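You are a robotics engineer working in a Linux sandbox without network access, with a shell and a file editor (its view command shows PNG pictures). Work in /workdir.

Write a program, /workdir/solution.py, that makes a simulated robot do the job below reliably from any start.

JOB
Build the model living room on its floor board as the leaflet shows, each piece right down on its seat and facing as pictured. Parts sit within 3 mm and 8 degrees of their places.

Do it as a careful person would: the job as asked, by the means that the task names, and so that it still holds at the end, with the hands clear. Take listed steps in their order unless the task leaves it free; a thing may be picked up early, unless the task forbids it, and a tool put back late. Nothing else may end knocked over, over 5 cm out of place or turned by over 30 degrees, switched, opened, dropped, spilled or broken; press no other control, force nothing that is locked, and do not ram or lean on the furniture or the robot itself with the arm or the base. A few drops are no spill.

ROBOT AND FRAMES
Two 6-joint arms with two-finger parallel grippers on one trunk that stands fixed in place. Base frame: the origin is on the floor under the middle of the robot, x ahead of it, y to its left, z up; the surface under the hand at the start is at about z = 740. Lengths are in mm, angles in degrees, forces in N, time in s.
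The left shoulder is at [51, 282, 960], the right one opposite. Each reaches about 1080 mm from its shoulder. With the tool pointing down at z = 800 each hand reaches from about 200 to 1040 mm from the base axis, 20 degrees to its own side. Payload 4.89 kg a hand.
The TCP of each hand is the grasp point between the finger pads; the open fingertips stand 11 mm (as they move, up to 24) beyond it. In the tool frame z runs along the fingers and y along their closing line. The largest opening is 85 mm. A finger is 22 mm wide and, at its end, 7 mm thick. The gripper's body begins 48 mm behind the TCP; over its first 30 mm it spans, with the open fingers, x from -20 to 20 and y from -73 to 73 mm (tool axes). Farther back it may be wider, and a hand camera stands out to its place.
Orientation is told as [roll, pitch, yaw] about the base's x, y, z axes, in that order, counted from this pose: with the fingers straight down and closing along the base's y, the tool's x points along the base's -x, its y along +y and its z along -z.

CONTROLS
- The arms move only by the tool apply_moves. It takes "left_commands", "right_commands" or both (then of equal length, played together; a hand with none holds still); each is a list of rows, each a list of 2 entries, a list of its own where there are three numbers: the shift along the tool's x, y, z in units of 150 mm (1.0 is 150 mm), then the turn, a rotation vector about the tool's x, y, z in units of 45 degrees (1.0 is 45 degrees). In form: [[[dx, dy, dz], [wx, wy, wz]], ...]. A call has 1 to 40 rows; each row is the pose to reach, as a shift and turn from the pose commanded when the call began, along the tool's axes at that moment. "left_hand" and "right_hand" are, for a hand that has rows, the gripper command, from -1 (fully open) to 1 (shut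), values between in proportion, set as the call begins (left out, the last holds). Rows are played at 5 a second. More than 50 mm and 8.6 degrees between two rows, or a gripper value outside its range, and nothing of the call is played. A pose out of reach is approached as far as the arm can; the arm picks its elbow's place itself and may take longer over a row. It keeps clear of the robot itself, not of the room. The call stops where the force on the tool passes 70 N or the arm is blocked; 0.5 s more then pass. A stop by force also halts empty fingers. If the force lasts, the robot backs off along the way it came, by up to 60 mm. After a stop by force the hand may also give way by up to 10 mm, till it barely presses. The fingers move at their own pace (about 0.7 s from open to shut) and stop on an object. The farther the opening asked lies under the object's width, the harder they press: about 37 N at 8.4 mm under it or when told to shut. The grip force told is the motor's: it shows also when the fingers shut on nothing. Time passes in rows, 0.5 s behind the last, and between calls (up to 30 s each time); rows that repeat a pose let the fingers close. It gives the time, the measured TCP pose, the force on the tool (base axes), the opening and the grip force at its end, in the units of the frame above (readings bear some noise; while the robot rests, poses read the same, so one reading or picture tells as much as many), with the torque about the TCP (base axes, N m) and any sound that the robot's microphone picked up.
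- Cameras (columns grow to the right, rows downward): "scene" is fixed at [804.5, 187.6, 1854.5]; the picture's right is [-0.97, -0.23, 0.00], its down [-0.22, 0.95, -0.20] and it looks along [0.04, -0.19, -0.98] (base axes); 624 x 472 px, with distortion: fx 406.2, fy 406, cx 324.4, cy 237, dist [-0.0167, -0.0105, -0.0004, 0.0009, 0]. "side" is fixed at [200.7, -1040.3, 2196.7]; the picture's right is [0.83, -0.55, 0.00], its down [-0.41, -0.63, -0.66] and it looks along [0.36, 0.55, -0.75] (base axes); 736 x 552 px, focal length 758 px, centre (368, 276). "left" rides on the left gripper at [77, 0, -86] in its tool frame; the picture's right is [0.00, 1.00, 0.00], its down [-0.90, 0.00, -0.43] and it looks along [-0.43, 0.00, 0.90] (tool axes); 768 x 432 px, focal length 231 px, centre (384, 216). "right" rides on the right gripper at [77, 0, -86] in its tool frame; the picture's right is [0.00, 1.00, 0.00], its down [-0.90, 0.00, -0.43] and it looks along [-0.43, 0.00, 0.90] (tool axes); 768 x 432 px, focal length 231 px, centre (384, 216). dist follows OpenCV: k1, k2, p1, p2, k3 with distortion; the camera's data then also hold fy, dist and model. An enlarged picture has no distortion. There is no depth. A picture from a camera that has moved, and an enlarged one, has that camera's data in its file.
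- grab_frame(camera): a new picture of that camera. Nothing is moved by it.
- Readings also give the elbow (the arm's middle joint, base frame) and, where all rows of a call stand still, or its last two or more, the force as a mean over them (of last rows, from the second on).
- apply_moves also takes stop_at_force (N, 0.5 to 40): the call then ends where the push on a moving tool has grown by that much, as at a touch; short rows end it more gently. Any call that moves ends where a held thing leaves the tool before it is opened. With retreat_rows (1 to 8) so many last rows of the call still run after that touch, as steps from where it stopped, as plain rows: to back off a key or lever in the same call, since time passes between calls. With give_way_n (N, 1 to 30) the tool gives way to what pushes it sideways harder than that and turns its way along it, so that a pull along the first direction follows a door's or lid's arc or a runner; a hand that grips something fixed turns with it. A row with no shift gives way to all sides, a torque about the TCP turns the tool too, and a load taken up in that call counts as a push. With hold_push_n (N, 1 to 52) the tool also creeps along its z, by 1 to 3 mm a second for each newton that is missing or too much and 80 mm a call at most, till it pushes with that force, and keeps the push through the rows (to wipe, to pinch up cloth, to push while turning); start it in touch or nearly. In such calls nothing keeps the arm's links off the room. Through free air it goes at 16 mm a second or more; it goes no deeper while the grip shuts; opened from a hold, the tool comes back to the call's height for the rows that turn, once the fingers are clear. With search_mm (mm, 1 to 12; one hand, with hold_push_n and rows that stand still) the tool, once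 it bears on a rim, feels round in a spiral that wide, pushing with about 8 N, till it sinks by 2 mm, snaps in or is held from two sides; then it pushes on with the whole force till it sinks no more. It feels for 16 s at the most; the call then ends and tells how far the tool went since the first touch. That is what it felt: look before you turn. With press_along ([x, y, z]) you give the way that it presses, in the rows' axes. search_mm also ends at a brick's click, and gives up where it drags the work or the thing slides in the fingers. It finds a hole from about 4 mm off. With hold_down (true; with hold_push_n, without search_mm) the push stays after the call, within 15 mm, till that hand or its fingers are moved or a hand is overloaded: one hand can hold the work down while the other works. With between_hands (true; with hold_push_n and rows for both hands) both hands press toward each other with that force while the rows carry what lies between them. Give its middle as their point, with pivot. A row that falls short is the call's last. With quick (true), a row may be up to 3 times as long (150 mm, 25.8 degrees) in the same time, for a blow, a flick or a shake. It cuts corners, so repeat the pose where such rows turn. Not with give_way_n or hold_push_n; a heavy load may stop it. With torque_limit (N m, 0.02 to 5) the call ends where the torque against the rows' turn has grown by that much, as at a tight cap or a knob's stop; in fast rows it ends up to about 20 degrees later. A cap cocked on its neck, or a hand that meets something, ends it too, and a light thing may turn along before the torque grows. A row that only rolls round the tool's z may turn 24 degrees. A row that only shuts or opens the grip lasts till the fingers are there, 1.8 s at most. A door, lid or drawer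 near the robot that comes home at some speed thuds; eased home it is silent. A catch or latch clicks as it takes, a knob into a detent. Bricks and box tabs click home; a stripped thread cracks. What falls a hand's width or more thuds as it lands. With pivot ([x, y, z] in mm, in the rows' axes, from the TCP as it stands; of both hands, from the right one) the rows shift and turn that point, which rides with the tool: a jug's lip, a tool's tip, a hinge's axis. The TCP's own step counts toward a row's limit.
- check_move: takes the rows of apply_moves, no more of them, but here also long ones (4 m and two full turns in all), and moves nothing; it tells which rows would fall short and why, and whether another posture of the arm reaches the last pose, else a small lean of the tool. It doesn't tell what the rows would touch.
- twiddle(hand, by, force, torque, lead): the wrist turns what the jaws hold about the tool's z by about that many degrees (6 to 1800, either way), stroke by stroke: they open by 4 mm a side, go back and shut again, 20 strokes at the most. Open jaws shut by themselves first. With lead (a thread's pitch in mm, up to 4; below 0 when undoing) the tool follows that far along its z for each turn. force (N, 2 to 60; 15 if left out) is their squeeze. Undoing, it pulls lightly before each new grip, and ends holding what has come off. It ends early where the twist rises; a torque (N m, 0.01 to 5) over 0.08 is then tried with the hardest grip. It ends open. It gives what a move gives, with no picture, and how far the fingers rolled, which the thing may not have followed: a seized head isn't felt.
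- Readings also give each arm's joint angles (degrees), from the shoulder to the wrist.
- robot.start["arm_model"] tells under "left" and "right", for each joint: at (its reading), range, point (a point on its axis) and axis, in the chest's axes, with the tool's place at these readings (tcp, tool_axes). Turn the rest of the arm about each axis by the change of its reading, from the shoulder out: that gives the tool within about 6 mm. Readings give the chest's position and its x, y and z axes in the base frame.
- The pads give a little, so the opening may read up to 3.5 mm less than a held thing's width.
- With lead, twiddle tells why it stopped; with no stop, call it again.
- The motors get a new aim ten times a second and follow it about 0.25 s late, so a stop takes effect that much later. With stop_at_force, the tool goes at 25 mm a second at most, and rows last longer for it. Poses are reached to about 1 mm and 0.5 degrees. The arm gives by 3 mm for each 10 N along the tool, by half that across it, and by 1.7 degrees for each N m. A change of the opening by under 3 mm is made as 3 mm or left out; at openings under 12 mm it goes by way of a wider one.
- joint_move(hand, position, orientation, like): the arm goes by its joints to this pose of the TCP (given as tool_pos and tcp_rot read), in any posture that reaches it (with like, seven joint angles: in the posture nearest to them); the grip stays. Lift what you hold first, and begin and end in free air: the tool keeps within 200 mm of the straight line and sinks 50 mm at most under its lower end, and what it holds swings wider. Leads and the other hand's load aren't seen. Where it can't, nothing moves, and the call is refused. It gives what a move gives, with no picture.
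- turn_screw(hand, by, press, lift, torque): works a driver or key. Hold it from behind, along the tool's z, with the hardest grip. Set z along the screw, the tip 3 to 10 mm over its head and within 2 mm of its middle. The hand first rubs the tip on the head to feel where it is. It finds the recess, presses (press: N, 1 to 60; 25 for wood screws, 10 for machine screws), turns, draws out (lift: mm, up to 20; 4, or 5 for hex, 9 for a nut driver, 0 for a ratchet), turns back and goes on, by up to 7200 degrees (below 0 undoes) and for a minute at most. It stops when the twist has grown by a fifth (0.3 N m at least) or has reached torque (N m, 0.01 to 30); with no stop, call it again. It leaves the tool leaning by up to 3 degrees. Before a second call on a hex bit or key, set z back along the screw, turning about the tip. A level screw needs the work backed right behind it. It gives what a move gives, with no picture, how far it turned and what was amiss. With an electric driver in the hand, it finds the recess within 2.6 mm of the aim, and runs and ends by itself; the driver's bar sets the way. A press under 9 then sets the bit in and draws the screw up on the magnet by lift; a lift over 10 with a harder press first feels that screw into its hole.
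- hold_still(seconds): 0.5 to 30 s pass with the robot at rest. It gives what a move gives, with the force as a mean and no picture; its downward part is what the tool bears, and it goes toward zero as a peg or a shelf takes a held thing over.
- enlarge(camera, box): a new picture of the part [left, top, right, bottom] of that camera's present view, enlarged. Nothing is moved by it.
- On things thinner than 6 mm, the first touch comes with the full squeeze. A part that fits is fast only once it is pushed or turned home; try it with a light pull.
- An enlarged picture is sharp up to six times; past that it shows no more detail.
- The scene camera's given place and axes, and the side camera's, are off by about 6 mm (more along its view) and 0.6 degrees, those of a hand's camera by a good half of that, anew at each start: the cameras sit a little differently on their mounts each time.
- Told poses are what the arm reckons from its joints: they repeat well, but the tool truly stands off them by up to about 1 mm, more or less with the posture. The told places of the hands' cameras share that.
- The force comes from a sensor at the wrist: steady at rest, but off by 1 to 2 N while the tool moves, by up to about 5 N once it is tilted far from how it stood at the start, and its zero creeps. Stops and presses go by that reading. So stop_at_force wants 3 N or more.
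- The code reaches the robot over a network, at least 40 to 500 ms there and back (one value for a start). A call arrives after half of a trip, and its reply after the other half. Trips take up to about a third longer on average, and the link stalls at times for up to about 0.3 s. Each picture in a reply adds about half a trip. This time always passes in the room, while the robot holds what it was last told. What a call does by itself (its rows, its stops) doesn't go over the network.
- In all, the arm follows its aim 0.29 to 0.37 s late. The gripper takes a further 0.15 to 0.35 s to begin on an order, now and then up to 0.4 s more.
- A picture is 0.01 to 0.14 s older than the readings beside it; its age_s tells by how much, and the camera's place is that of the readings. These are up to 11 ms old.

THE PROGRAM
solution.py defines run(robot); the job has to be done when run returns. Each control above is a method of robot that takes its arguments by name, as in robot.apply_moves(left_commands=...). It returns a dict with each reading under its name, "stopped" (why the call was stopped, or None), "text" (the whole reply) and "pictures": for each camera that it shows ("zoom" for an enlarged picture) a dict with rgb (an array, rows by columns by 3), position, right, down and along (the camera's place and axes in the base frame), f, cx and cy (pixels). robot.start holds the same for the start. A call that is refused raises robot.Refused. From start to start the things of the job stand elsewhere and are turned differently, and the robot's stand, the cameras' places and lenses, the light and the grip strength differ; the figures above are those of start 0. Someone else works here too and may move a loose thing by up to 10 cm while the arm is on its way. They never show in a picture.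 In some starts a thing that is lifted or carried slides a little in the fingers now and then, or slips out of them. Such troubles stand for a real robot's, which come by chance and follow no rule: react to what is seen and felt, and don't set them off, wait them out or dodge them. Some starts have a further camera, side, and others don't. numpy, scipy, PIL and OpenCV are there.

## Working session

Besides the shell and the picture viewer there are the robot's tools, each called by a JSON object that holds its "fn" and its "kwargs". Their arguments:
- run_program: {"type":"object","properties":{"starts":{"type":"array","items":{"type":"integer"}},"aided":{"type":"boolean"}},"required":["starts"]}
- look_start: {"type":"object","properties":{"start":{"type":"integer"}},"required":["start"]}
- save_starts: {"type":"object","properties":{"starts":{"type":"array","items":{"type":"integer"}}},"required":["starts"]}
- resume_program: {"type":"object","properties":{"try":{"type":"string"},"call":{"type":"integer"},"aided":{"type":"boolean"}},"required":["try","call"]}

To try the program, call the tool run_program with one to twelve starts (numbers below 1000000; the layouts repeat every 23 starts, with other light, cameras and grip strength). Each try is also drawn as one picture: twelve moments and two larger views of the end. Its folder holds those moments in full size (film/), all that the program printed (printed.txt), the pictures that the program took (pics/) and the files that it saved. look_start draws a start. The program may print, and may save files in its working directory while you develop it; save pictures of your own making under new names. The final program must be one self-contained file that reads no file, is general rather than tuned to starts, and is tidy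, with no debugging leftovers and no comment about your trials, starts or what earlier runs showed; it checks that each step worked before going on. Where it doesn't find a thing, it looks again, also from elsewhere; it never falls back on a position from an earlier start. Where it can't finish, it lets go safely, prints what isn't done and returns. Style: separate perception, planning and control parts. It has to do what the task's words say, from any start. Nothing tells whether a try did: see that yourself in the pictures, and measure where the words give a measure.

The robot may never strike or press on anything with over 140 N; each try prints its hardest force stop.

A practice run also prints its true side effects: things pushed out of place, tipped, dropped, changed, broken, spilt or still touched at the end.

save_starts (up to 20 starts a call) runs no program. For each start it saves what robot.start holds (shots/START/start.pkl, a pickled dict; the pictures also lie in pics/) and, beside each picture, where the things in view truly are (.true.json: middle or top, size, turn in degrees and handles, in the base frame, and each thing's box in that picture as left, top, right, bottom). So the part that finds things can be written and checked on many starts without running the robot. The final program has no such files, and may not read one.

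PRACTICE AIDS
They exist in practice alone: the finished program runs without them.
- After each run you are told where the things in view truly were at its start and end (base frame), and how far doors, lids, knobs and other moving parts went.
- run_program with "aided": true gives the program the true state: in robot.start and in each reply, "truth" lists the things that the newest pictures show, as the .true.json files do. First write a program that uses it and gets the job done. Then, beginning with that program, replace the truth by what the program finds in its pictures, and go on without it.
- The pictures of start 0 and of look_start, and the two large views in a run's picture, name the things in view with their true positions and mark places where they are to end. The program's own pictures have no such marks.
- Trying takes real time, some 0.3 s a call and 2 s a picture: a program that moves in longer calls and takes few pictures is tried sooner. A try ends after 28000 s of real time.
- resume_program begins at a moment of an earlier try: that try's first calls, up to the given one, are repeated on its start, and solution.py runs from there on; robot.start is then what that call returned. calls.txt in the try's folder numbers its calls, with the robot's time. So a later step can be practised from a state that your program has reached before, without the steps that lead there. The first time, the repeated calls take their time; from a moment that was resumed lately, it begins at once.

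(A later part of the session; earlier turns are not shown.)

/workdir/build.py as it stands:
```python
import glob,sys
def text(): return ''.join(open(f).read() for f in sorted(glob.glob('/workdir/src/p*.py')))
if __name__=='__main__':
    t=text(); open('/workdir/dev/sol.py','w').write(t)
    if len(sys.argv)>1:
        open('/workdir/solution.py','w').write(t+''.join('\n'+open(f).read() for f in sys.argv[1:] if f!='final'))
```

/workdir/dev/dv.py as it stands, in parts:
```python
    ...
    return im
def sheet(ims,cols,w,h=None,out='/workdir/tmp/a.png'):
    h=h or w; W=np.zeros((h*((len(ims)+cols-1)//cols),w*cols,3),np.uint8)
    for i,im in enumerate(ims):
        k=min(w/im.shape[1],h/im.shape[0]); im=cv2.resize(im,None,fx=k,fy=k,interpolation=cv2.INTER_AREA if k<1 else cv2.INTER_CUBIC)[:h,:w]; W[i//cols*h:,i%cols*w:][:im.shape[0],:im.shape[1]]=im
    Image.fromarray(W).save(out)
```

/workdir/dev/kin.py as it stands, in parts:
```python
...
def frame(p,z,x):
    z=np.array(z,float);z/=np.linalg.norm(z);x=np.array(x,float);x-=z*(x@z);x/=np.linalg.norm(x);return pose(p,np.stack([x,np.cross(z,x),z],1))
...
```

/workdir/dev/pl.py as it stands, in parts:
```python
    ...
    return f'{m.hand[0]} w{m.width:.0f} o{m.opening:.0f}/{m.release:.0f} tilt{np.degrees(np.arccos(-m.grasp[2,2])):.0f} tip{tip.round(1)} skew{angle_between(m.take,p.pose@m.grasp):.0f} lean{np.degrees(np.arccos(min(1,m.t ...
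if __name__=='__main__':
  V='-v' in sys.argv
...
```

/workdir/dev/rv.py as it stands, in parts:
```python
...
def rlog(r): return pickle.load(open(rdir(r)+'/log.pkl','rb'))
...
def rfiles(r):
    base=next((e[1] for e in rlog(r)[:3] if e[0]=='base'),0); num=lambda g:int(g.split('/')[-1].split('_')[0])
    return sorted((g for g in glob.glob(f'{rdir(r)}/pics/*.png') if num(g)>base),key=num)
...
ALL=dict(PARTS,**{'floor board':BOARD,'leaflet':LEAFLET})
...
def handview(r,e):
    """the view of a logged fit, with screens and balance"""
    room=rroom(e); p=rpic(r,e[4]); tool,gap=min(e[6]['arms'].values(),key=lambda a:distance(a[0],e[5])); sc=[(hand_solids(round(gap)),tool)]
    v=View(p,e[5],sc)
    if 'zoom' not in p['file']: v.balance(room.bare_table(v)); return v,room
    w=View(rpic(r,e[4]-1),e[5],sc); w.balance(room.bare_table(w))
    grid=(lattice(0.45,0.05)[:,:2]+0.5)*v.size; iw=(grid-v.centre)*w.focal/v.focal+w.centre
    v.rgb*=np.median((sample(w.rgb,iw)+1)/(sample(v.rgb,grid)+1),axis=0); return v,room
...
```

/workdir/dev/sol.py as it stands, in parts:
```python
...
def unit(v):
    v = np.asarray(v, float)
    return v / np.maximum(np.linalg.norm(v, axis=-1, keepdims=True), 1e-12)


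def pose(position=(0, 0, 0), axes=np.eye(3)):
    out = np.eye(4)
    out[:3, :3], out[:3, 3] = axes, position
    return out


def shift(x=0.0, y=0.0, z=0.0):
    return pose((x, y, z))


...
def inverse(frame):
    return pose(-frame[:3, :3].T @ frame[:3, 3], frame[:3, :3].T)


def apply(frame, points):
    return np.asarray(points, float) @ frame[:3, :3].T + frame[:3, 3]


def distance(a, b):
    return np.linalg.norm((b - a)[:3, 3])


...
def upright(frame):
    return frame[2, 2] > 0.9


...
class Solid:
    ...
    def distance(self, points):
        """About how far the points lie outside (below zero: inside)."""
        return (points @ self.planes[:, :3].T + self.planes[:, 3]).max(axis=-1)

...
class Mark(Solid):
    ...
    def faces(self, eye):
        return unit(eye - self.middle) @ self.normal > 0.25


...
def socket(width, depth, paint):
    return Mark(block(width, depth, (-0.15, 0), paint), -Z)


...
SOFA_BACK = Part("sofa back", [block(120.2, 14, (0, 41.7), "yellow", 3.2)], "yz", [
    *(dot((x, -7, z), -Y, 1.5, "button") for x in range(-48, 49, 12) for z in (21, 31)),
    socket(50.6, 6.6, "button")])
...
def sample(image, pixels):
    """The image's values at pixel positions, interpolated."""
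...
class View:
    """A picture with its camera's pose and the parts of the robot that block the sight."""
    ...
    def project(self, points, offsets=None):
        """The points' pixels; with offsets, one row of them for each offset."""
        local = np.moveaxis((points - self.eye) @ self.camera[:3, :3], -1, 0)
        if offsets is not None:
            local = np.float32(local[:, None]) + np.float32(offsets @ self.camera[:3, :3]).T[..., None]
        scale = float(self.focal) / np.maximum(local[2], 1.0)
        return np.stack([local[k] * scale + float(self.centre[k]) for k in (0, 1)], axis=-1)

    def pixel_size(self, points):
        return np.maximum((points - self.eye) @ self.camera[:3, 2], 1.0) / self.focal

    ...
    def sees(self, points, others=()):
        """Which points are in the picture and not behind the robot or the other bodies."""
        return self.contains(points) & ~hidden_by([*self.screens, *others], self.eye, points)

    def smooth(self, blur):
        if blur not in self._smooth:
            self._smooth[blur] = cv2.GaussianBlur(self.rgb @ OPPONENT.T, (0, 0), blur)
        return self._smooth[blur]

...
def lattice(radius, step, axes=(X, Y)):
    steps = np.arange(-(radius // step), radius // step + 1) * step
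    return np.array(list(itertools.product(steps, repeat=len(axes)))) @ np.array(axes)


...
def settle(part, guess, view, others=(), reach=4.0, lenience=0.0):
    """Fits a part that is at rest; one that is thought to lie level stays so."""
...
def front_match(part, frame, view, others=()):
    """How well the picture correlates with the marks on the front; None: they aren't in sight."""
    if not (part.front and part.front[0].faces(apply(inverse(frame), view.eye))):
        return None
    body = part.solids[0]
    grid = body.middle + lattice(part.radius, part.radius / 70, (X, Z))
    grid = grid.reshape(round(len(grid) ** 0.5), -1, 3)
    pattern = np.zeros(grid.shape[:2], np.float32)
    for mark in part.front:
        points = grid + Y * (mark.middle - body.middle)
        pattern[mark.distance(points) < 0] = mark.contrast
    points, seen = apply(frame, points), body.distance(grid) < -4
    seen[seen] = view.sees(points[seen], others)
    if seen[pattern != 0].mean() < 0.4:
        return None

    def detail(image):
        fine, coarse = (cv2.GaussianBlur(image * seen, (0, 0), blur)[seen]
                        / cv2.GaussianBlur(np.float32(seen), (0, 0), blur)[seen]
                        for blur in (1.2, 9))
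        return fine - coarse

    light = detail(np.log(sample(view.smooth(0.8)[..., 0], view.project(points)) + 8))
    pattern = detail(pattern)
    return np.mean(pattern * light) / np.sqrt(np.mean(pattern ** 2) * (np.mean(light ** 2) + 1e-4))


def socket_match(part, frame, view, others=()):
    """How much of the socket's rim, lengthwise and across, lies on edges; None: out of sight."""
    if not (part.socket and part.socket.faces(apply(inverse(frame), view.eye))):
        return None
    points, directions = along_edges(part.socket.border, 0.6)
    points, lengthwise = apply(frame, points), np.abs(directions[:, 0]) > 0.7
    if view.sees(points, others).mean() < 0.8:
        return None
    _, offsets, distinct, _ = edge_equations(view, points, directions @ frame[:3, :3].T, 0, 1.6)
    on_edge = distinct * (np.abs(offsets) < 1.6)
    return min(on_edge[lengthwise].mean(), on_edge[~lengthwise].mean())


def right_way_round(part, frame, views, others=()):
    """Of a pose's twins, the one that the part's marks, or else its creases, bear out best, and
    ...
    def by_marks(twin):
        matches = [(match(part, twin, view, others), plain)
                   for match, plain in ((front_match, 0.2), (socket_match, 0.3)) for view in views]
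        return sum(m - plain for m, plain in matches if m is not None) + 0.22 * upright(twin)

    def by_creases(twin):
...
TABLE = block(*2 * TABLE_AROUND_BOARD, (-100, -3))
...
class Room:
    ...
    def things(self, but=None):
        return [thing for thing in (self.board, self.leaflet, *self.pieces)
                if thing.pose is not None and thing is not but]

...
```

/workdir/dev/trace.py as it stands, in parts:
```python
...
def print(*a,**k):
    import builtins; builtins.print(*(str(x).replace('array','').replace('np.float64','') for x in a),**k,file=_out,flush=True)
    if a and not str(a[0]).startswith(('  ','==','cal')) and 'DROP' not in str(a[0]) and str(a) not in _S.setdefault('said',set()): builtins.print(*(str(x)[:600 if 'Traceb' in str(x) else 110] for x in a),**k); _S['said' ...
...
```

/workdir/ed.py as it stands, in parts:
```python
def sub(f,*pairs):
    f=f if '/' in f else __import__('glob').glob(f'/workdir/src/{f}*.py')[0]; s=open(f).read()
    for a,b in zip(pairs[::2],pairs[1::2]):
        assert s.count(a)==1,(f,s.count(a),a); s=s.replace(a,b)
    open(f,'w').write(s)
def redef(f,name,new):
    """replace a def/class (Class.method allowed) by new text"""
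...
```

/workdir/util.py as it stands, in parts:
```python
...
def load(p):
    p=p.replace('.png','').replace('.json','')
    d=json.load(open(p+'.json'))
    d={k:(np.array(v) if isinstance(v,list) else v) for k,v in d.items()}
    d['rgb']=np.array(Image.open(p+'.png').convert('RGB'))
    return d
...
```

```bash
cd /workdir && python3 build.py && cat > dev/sk.py <<'E'
from rv import *
out=[]
for r in sys.argv[2:]:
    L=rlog(r); last=None; seen=set()
    for e in L:
        if e[0]!='fit' or e[1] not in('near','tumbled') or e[5][2,3]>1500: continue
        part=ALL[e[2]]
        if not part.socket or (e[4],e[2]) in seen: continue
        if e[1]=='near' and 'zoom' not in rfiles(r)[e[4]-1]: continue
        F=e[3]; key=(e[2],tuple(np.round(F[:3,3]/20)),tuple(np.round(e[5][:3,3]/30)))
        if key in seen: continue
        seen|={key,(e[4],e[2])}
        v,room=handview(r,e); o=[(t.part.solids,shift(z=-1.5)@t.pose) for t in room.things() if not(t.part is part and distance(t.pose,F)<150)]+[([TABLE],room.board.pose)]
        s=settle(part,F,v,o,2,.7)
        if s.quality<.55: continue
        done=[]
        for t in part.twins:
            G=s.pose@t
            if any(G[:3,2]@d>.9 for d in done): continue
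            m=socket_match(part,G,v,o)
            if m is None: continue
            done.append(G[:3,2])
            w,d=np.ptp(part.socket.corners,axis=0)[:2]
            xs=np.arange(-w/2-10,w/2+10.01,.25); ys=np.arange(-d/2-5,d/2+5.01,.25)
            g=np.dstack([*np.meshgrid(xs,ys),np.zeros((len(ys),len(xs)))])
            im=sample(v.rgb,v.project(apply(G,g)))
            out.append(dict(r=r,n=e[4],name=e[2],m=float(m),im=im,w=w,d=d,cos=float(-unit(v.eye-G[:3,3])@G[:3,2]),px=float(v.pixel_size(G[:3,3])),kind=e[1]))
pickle.dump(out,open(f'/workdir/tmp/sk{sys.argv[1]}.pkl','wb')); print(len(out))
E
cd dev; ls ../runs | tail -22 | tr '\n' ' '; (python3 sk.py 0 19_38 19_39 19_45 & python3 sk.py 1 19_51 19_55 19_56 & python3 sk.py 2 $(ls ../runs | grep ^016 | sed 's/016_start/16_/') & wait); nproc
```

```text
016_start30 016_start33 016_start34 016_start36 016_start37 017_start38 017_start39 017_start41 017_start42 017_start43 017_start45 017_start46 017_start55 017_start58 017_start63 018_start63 019_start38 019_start39 019_start45 019_start51 019_start55 019_start56 154
177
326
2
```

```bash
cd /workdir/dev && cat > sk2.py <<'E'
from dv import *
D=sum((pickle.load(open(f'/workdir/tmp/sk{k}.pkl','rb')) for k in range(3)),[])
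def B(d):
    im=np.log(d['im'].mean(axis=2)+8); h=im.shape[0]//2; b=int(d['d']*4/3); p=im[h-b:h+b+1].mean(axis=0)
    return np.array([q[16:34].mean()-q[46:64].mean() for q in (p,p[::-1])])
for d in D: d['b']=B(d)
if __name__=='__main__':
    lo,hi=map(float,sys.argv[1:3])
    b=np.array([d['b'].min() for d in D]); print(np.histogram(b,[-9,-.05,0,.02,.04,.06,.08,.1,.15,.2,.3,9])[0])
    S=sorted([d for d in D if lo<d['b'].min()<hi or d['b'].min()<=lo and d['m']>.45],key=lambda d:d['b'].min()); S=S[::max(1,int(np.ceil(len(S)/84)))]
    W=np.zeros((12*78,7*190,3),np.uint8)
    for k,d in enumerate(S):
        im=np.uint8(np.clip(d['im']*170/np.percentile(d['im'].max(axis=2),70),0,255)); im=cv2.resize(im,(186,60)); y,x=k//7*78,k%7*190
        W[y+16:y+76,x:x+186]=im; cv2.putText(W,f"{d['b'].min():.2f} {d['b'].max():.2f} m{d['m']:.1f} c{d['cos']:.1f}",(x,y+12),0,.45,(255,255,255),1)
    Image.fromarray(W).save('/workdir/tmp/a.png')
E
python3 sk2.py 0.02 0.16
```

```text
[150 388  66   9   3   2   0   0   1   4  34]
```

View /workdir/tmp/a.png

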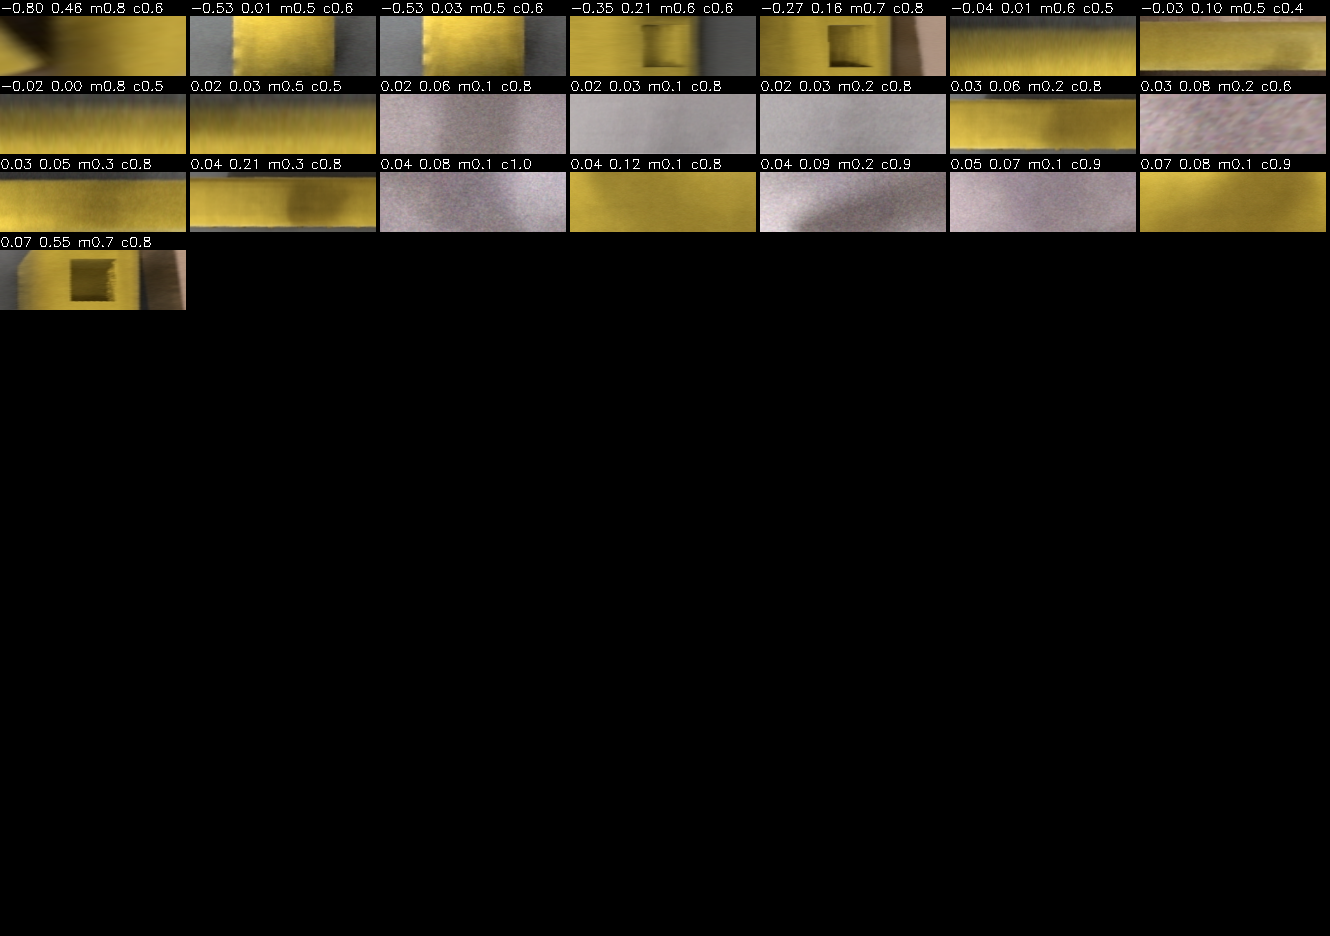

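```bash
cd /workdir/dev && python3 - <<'E'
s=open('sk2.py').read()
s=s.replace("def B(d):\n","def B(d):\n    if d['d']>d['w']+1: d['im']=d['im'].transpose(1,0,2); d['w'],d['d']=d['d'],d['w']\n").replace("12*78","7*78").replace("/84","/49")
open('sk2.py','w').write(s)
E
python3 sk2.py 0.055 9
```

```text
[ 81 450  74   9   5   2   0   0   1   3  32]
```

View /workdir/tmp/a.png

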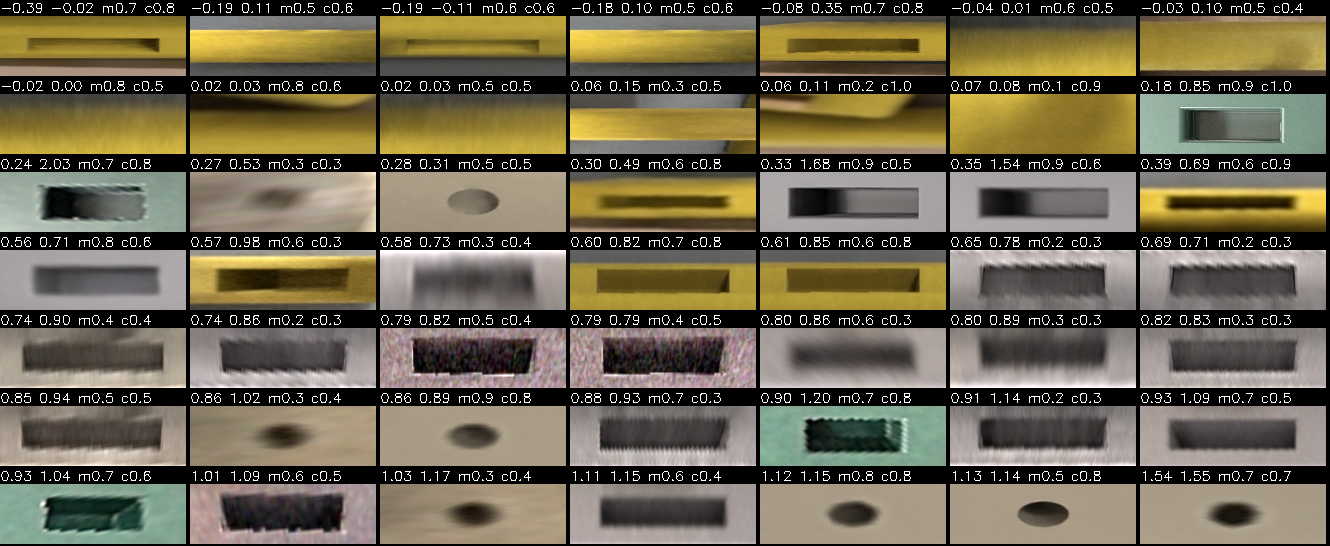

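```bash
cd /workdir/dev && cat > sk3.py <<'E'
from sk2 import *
np.set_printoptions(precision=2,suppress=True,linewidth=200)
pos=np.array([d['b'].min()>.15 or (d['name']=='sofa arm' and d['m']>.56) for d in D]); print(pos.sum())
def C(d,base,win,ctl):
    im=np.log(cv2.GaussianBlur(d['im'].mean(axis=2),(0,0),max(.8*d['px']*4,.3))*.51+8); h=im.shape[0]//2; b=int(d['d']*4/3); p=im[h-b:h+b+1].mean(axis=0)
    k=int(base*2); s=np.abs(p[2*k:]-p[:-2*k]); x=np.abs((np.arange(len(s))-(len(s)-1)/2)/4); near=np.abs(x-d['w']/2)<=win; half=np.arange(len(s))<len(s)/2
    return np.array([s[near&half].max(),s[near&~half].max()])-ctl*np.median(s[x<d['w']/2+6])
for base in (1,1.5,2,3):
  for ctl in (0,1):
    c=np.array([C(d,base,2,ctl) for d in D]).clip(0)
    for nm,m in (('min',c.min(1)),('geo',np.sqrt(c.prod(1)))): print(base,ctl,nm,np.sort(m[pos])[:6],np.sort(m[~pos])[-8:])
E
python3 sk3.py
```

```text
40
1 0 min [0.   0.07 0.11 0.13 0.15 0.21] [0.03 0.03 0.03 0.03 0.03 0.03 0.04 0.16]
1 0 geo [0.01 0.09 0.17 0.22 0.23 0.23] [0.03 0.03 0.03 0.03 0.03 0.04 0.04 0.23]
1 1 min [0.   0.04 0.09 0.1  0.14 0.19] [0.01 0.01 0.02 0.02 0.02 0.02 0.02 0.15]
1 1 geo [0.   0.06 0.16 0.2  0.21 0.21] [0.02 0.02 0.02 0.02 0.02 0.02 0.03 0.21]
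1.5 0 min [0.01 0.1  0.13 0.17 0.22 0.23] [0.03 0.04 0.04 0.04 0.04 0.04 0.04 0.23]
1.5 0 geo [0.01 0.13 0.25 0.26 0.32 0.33] [0.04 0.04 0.04 0.04 0.04 0.05 0.05 0.32]
1.5 1 min [0.   0.06 0.1  0.11 0.21 0.22] [0.02 0.02 0.02 0.02 0.02 0.02 0.02 0.21]
1.5 1 geo [0.   0.08 0.22 0.24 0.29 0.3 ] [0.02 0.02 0.03 0.03 0.03 0.03 0.03 0.3 ]
2 0 min [0.01 0.12 0.13 0.2  0.23 0.29] [0.04 0.04 0.04 0.04 0.05 0.05 0.05 0.28]
2 0 geo [0.01 0.17 0.24 0.33 0.36 0.4 ] [0.05 0.05 0.05 0.06 0.06 0.06 0.06 0.4 ]
2 1 min [0.   0.07 0.1  0.1  0.22 0.27] [0.02 0.02 0.02 0.02 0.02 0.02 0.03 0.25]
2 1 geo [0.   0.11 0.21 0.31 0.33 0.35] [0.03 0.03 0.03 0.03 0.04 0.04 0.04 0.37]
3 0 min [0.01 0.14 0.19 0.22 0.22 0.33] [0.05 0.05 0.05 0.05 0.06 0.07 0.07 0.34]
3 0 geo [0.02 0.24 0.25 0.35 0.47 0.51] [0.07 0.07 0.08 0.08 0.08 0.08 0.09 0.5 ]
3 1 min [0.   0.04 0.09 0.11 0.17 0.23] [0.02 0.03 0.03 0.03 0.03 0.03 0.05 0.3 ]
3 1 geo [0.   0.14 0.22 0.23 0.3  0.44] [0.03 0.04 0.04 0.05 0.05 0.06 0.07 0.45]
```

```bash
cd /workdir && cp -r src tmp/src_019 && cat ed.py && cat > tmp/e1.py <<'E'
from ed import *
redef('p4a','socket_match','''def socket_match(part, frame, view, others=()):
    """How sharply, from 0 to 1, the light changes at both ends of the socket; None: out of sight."""
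    if not (part.socket and part.socket.faces(apply(inverse(frame), view.eye))):
        return None
    (width, across), (length, along) = sorted(
        zip(np.ptp(part.socket.corners, axis=0), (X, Y)), key=lambda side: side[0])
    end = (length / 2 * along + lattice(2.75, 0.25, [along]))[:, None] + lattice(width / 3, 0.25, [across])
    points = apply(frame, np.stack([end, -end]))
    if view.sees(points.reshape(-1, 3), others).mean() < 0.8:
        return None
    light = np.log(sample(view.smooth(0.8)[..., 0], view.project(points)) + 8).mean(axis=2)
    steps = np.abs(light[:, 6:] - light[:, :-6]).max(axis=1).prod()
    return steps / (steps + 0.12 ** 2)
''')
sub('p4a','''    light = detail(np.log(sample(view.smooth(0.8)[..., 0], view.project(points)) + 8))
    pattern = detail(pattern)
    return np.mean(pattern * light) / np.sqrt(np.mean(pattern ** 2) * (np.mean(light ** 2) + 1e-4))
''','''    def correlation(depth):
        pixels = view.project(points + depth * frame[:3, 1])
        light = detail(np.log(sample(view.smooth(0.8)[..., 0], pixels) + 8))
        return np.mean(marks * light) / np.sqrt(np.mean(marks ** 2) * (np.mean(light ** 2) + 1e-4))

    marks = detail(pattern)
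    return max(map(correlation, (-1, 0, 1)))
''','''        return sum(m - plain for m, plain in matches if m is not None) + 0.22 * upright(twin)
''','''        return (sum(m - plain for m, plain in matches if m is not None) + 0.22 * upright(twin)
                + 0.02 * twin[:3, 2] @ frame[:3, 2])
''')
E
PYTHONPATH=. python3 tmp/e1.py && python3 build.py && cd dev && (python3 mk.py 19_38 19_45 17_41 17_43 > ../tmp/m1.txt & python3 mk.py 19_51 19_55 19_56 17_42 17_46 17_58 17_63 > ../tmp/m2.txt; wait); cat ../tmp/m1.txt ../tmp/m2.txt | sed 's/  */ /g' | awk '{k=$1 $3 $4 $5 $6 $7 $8; if(!s[k]++)print}' | cut -c1-170
```

```text
def sub(f,*pairs):
    f=f if '/' in f else __import__('glob').glob(f'/workdir/src/{f}*.py')[0]; s=open(f).read()
    for a,b in zip(pairs[::2],pairs[1::2]):
        assert s.count(a)==1,(f,s.count(a),a); s=s.replace(a,b)
    open(f,'w').write(s)
def redef(f,name,new):
    """replace a def/class (Class.method allowed) by new text"""
    import ast
    f=__import__('glob').glob(f'/workdir/src/{f}*.py')[0]; s=open(f).read(); body=ast.parse(s).body
    for n in name.split('.'): node=[x for x in body if getattr(x,'name',0)==n][0]; body=node.body
    L=s.split('\n'); a=min([node.lineno]+[d.lineno for d in node.decorator_list])-1; b=node.end_lineno
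    if not new.strip():
        while b<len(L)-1 and not L[b].strip(): b+=1
    L[a:b]=new.strip('\n').split('\n') if new.strip() else []; open(f,'w').write('\n'.join(L))
19_38 233 sofa back [-0. 1. -0.] -88 0.97 True 0 True [[-, -], [0.06, 0.03], [-, 0.03], [-0.04, -]]
19_38 242 sofa back [1. 0. 0.] 60 0.85 False 0 False [[-, -], [-0.03, -], [-, -], [0.02, -]]
19_38 249 sofa back [ 0. 0. -1.] -180 0.76 False 0 False [[-, 0.97], [0.11, -], [-, -], [0.15, 0.97]]
19_38 256 sofa back [-1. 0. 0.] 60 0.65 False 0 False [[-, -], [0.01, -], [-, -], [-0.04, -]]
19_38 312 sofa back [-1. 0. 0.] 59 0.67 False 0 False [[-, -], [0.02, -], [-, -], [-0.03, -]]
19_45 103 seat cushion [-0.44 -0.12 0.89] 72 0.98 True 0 True [[-, -], [-, 0.03]]
19_45 205 sofa back [-0. 0. 1.] -88 0.98 False 0 False [[0.22, -], [-, 0.03], [0.17, 0.03], [-, -]]
19_45 290 armchair [-1. 0. 0.05] -126 0.81 True 0 True 
19_45 326 fireplace wall [-0.16 0.99 0.05] -80 0.86 True 0 True [[-, -], [0.01, 0.0], [-, 0.0], [0.04, -]]
19_45 333 fireplace wall [-0.16 0.99 0.04] -80 0.96 True 0 True [[-, -], [0.01, 0.0], [-, 0.0], [0.04, -]]
19_45 350 fireplace wall [-0. 1. 0.08] -79 0.92 True 0 True [[-, 0.95], [0.0, -], [-, -], [-0.02, 0.95]]
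19_45 384 window wall [-0. 1. -0.] -91 0.98 True 0 True [[-, -], [-0.02, 0.03], [-, 0.03], [-0.02, -]]
19_45 439 fireplace wall [0. 1. 0.08] -79 0.91 True 0 True [[-, 0.97], [0.05, -], [-, -], [0.03, 0.97]]
19_45 621 fireplace wall [1. 0. 0.] 180 0.79 True 0 True [[0.91, -], [-, -], [0.27, -], [-, -]]
19_45 652 fireplace wall [-0. 0.92 0.39] -100 0.91 True 0 True [[-, -], [-0.0, 0.02], [-, 0.02], [0.07, -]]
158
19_51 298 fireplace wall [-0. 0.98 -0.21] -93 0.94 True 0 True [[-, 0.98], [0.05, -], [-, -], [0.02, 0.98]]
19_51 317 fireplace wall [-0. 1. 0.08] -79 0.86 True 0 True [[-, -], [0.01, 0.0], [-, 0.0], [0.0, -]]
19_51 330 fireplace wall [1. 0. 0.] 180 0.81 True 0 True [[0.91, -], [-, -], [0.27, -], [-, -]]
19_51 348 fireplace wall [1. 0. 0.] 168 0.88 True 0 True [[0.91, -], [-, -], [0.28, -], [-, -]]
19_51 395 lamp shade [ 0.99 0.1 -0.08] 154 0.93 True 0 True [[-, -], [-, 0.1]]
19_55 145 sofa arm [-0.99 -0.11 0.06] 28 1.0 True 0 True [[-, -], [-, 0.06]]
19_55 183 trunk [ 0. 0. -1.] -71 0.87 True 0 True [[0.93, 0.97], [0.11, -], [-, 0.02], [-, -], [0.45, -], [-, 0.97], [-0.03, 0.02], [-, -]]
19_55 192 trunk [1. 0. 0.] -179 0.85 True 0 True [[0.96, -], [-, -], [-, 0.02], [-, -], [0.33, -], [-, -], [-, 0.02], [-, -]]
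19_55 409 armchair [-0. -1. 0.01] 10 0.87 True 0 True 
19_56 180 sofa arm [0.73 0.01 0.68] 77 0.84 True 0 True [[-, -], [-, 0.02]]
19_56 287 sideboard [ 0.08 1. -0.02] -157 0.76 True 0 True [[-, 0.97], [0.04, -], [-, -], [0.02, 0.97]]
19_56 296 sideboard [1. 0. 0.] -60 0.91 True 0 True [[0.97, -], [-, -], [0.02, -], [-, -]]
180
```

```bash
cd /workdir/dev && cat > fb.py <<'E'
from rv import *
out=[]
for r in sys.argv[2:]:
    try: L=rlog(r)
    except Exception: continue
    seen=set(); last=None
    for e in L:
        if e[0]!='fit': continue
        first=last!=('near',e[2]); last=(e[1],e[2])
        if e[1]!='near' or not first or e[5][2,3]>1500 or e[2]!='sofa back' or 'zoom' not in rfiles(r)[e[4]-1]: continue
        part=SOFA_BACK; F=e[3]; key=(tuple(np.round(F[:3,3]/20)),tuple(np.round(e[5][:3,3]/30)))
        if key in seen: continue
        seen.add(key)
        v,room=handview(r,e); o=[(t.part.solids,shift(z=-1.5)@t.pose) for t in room.things() if not(t.part is part and distance(t.pose,F)<150)]+[([TABLE],room.board.pose)]
        s=settle(part,F,v,o,2,.7)
        if s.quality<.55: continue
        v._smooth,v._slopes,v._likeness={},{},{}
        out.append((r,e[4],s.pose,np.float16(v.rgb),v.focal,v.centre,v.camera))
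pickle.dump(out,open(f'/workdir/tmp/fb{sys.argv[1]}.pkl','wb')); print(len(out))
E
R() { ls ../runs | grep "^0$1" | sed 's/^0//;s/_start/_/'; }; (python3 fb.py 0 $(R 11) $(R 12) $(R 17) & python3 fb.py 1 $(R 16) $(R 19); wait)
cat > fb2.py <<'E'
from dv import *
D=sum((pickle.load(open(f'/workdir/tmp/fb{k}.pkl','rb')) for k in range(2)),[]); P=SOFA_BACK; S=[]
for r,n,F,rgb,f,c,cam in D:
    v=View(dict(rgb=rgb,f=f,cx=c[0],cy=c[1]),cam)
    ms=[(front_match(P,F@t,v),k) for k,t in enumerate(P.twins)]; ms=[m for m in ms if m[0] is not None]
    if ms: S.append((max(ms)[0],r,n,F@P.twins[max(ms)[1]],v))
S.sort(key=lambda s:s[0])
if __name__=='__main__':
    W=np.zeros((8*96,5*246,3),np.uint8); print(np.round([s[0] for s in S],2))
    for k,(m,r,n,F,v) in enumerate(S[:40]):
        x,z=np.meshgrid(np.arange(-60,60,.5),np.arange(41,1,-.5)); im=sample(cv2.GaussianBlur(v.rgb,(0,0),.7),v.project(apply(F,np.dstack([x,0*x-7,z])))); im=np.clip(im*190/np.median(im[...,0]),0,255)
        im[20,::24]=im[40,::24]=(255,0,255)
        y,x=k//5*96,k%5*246; W[y+15:y+95,x:x+240]=im; cv2.putText(W,f"{m:.2f} {r}:{n} c{-unit(v.eye-F[:3,3])@F[:3,1]:.2f}",(x,y+12),0,.45,(255,255,255),1)
    Image.fromarray(W[:(min(len(S),40)+4)//5*96]).save('/workdir/tmp/a.png')
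E
python3 fb2.py
```

```text
23
25
[-0.09 -0.01  0.01  0.02  0.06  0.11  0.12  0.15  0.36  0.4   0.41  0.42  0.43  0.43  0.43  0.43  0.44  0.44  0.46  0.46  0.46  0.46  0.46  0.46  0.47  0.47  0.47  0.48
  0.48  0.48  0.48  0.48  0.49  0.49  0.49  0.5   0.5   0.5   0.5   0.51  0.51  0.51  0.52  0.52  0.52  0.52  0.55  0.58]
```

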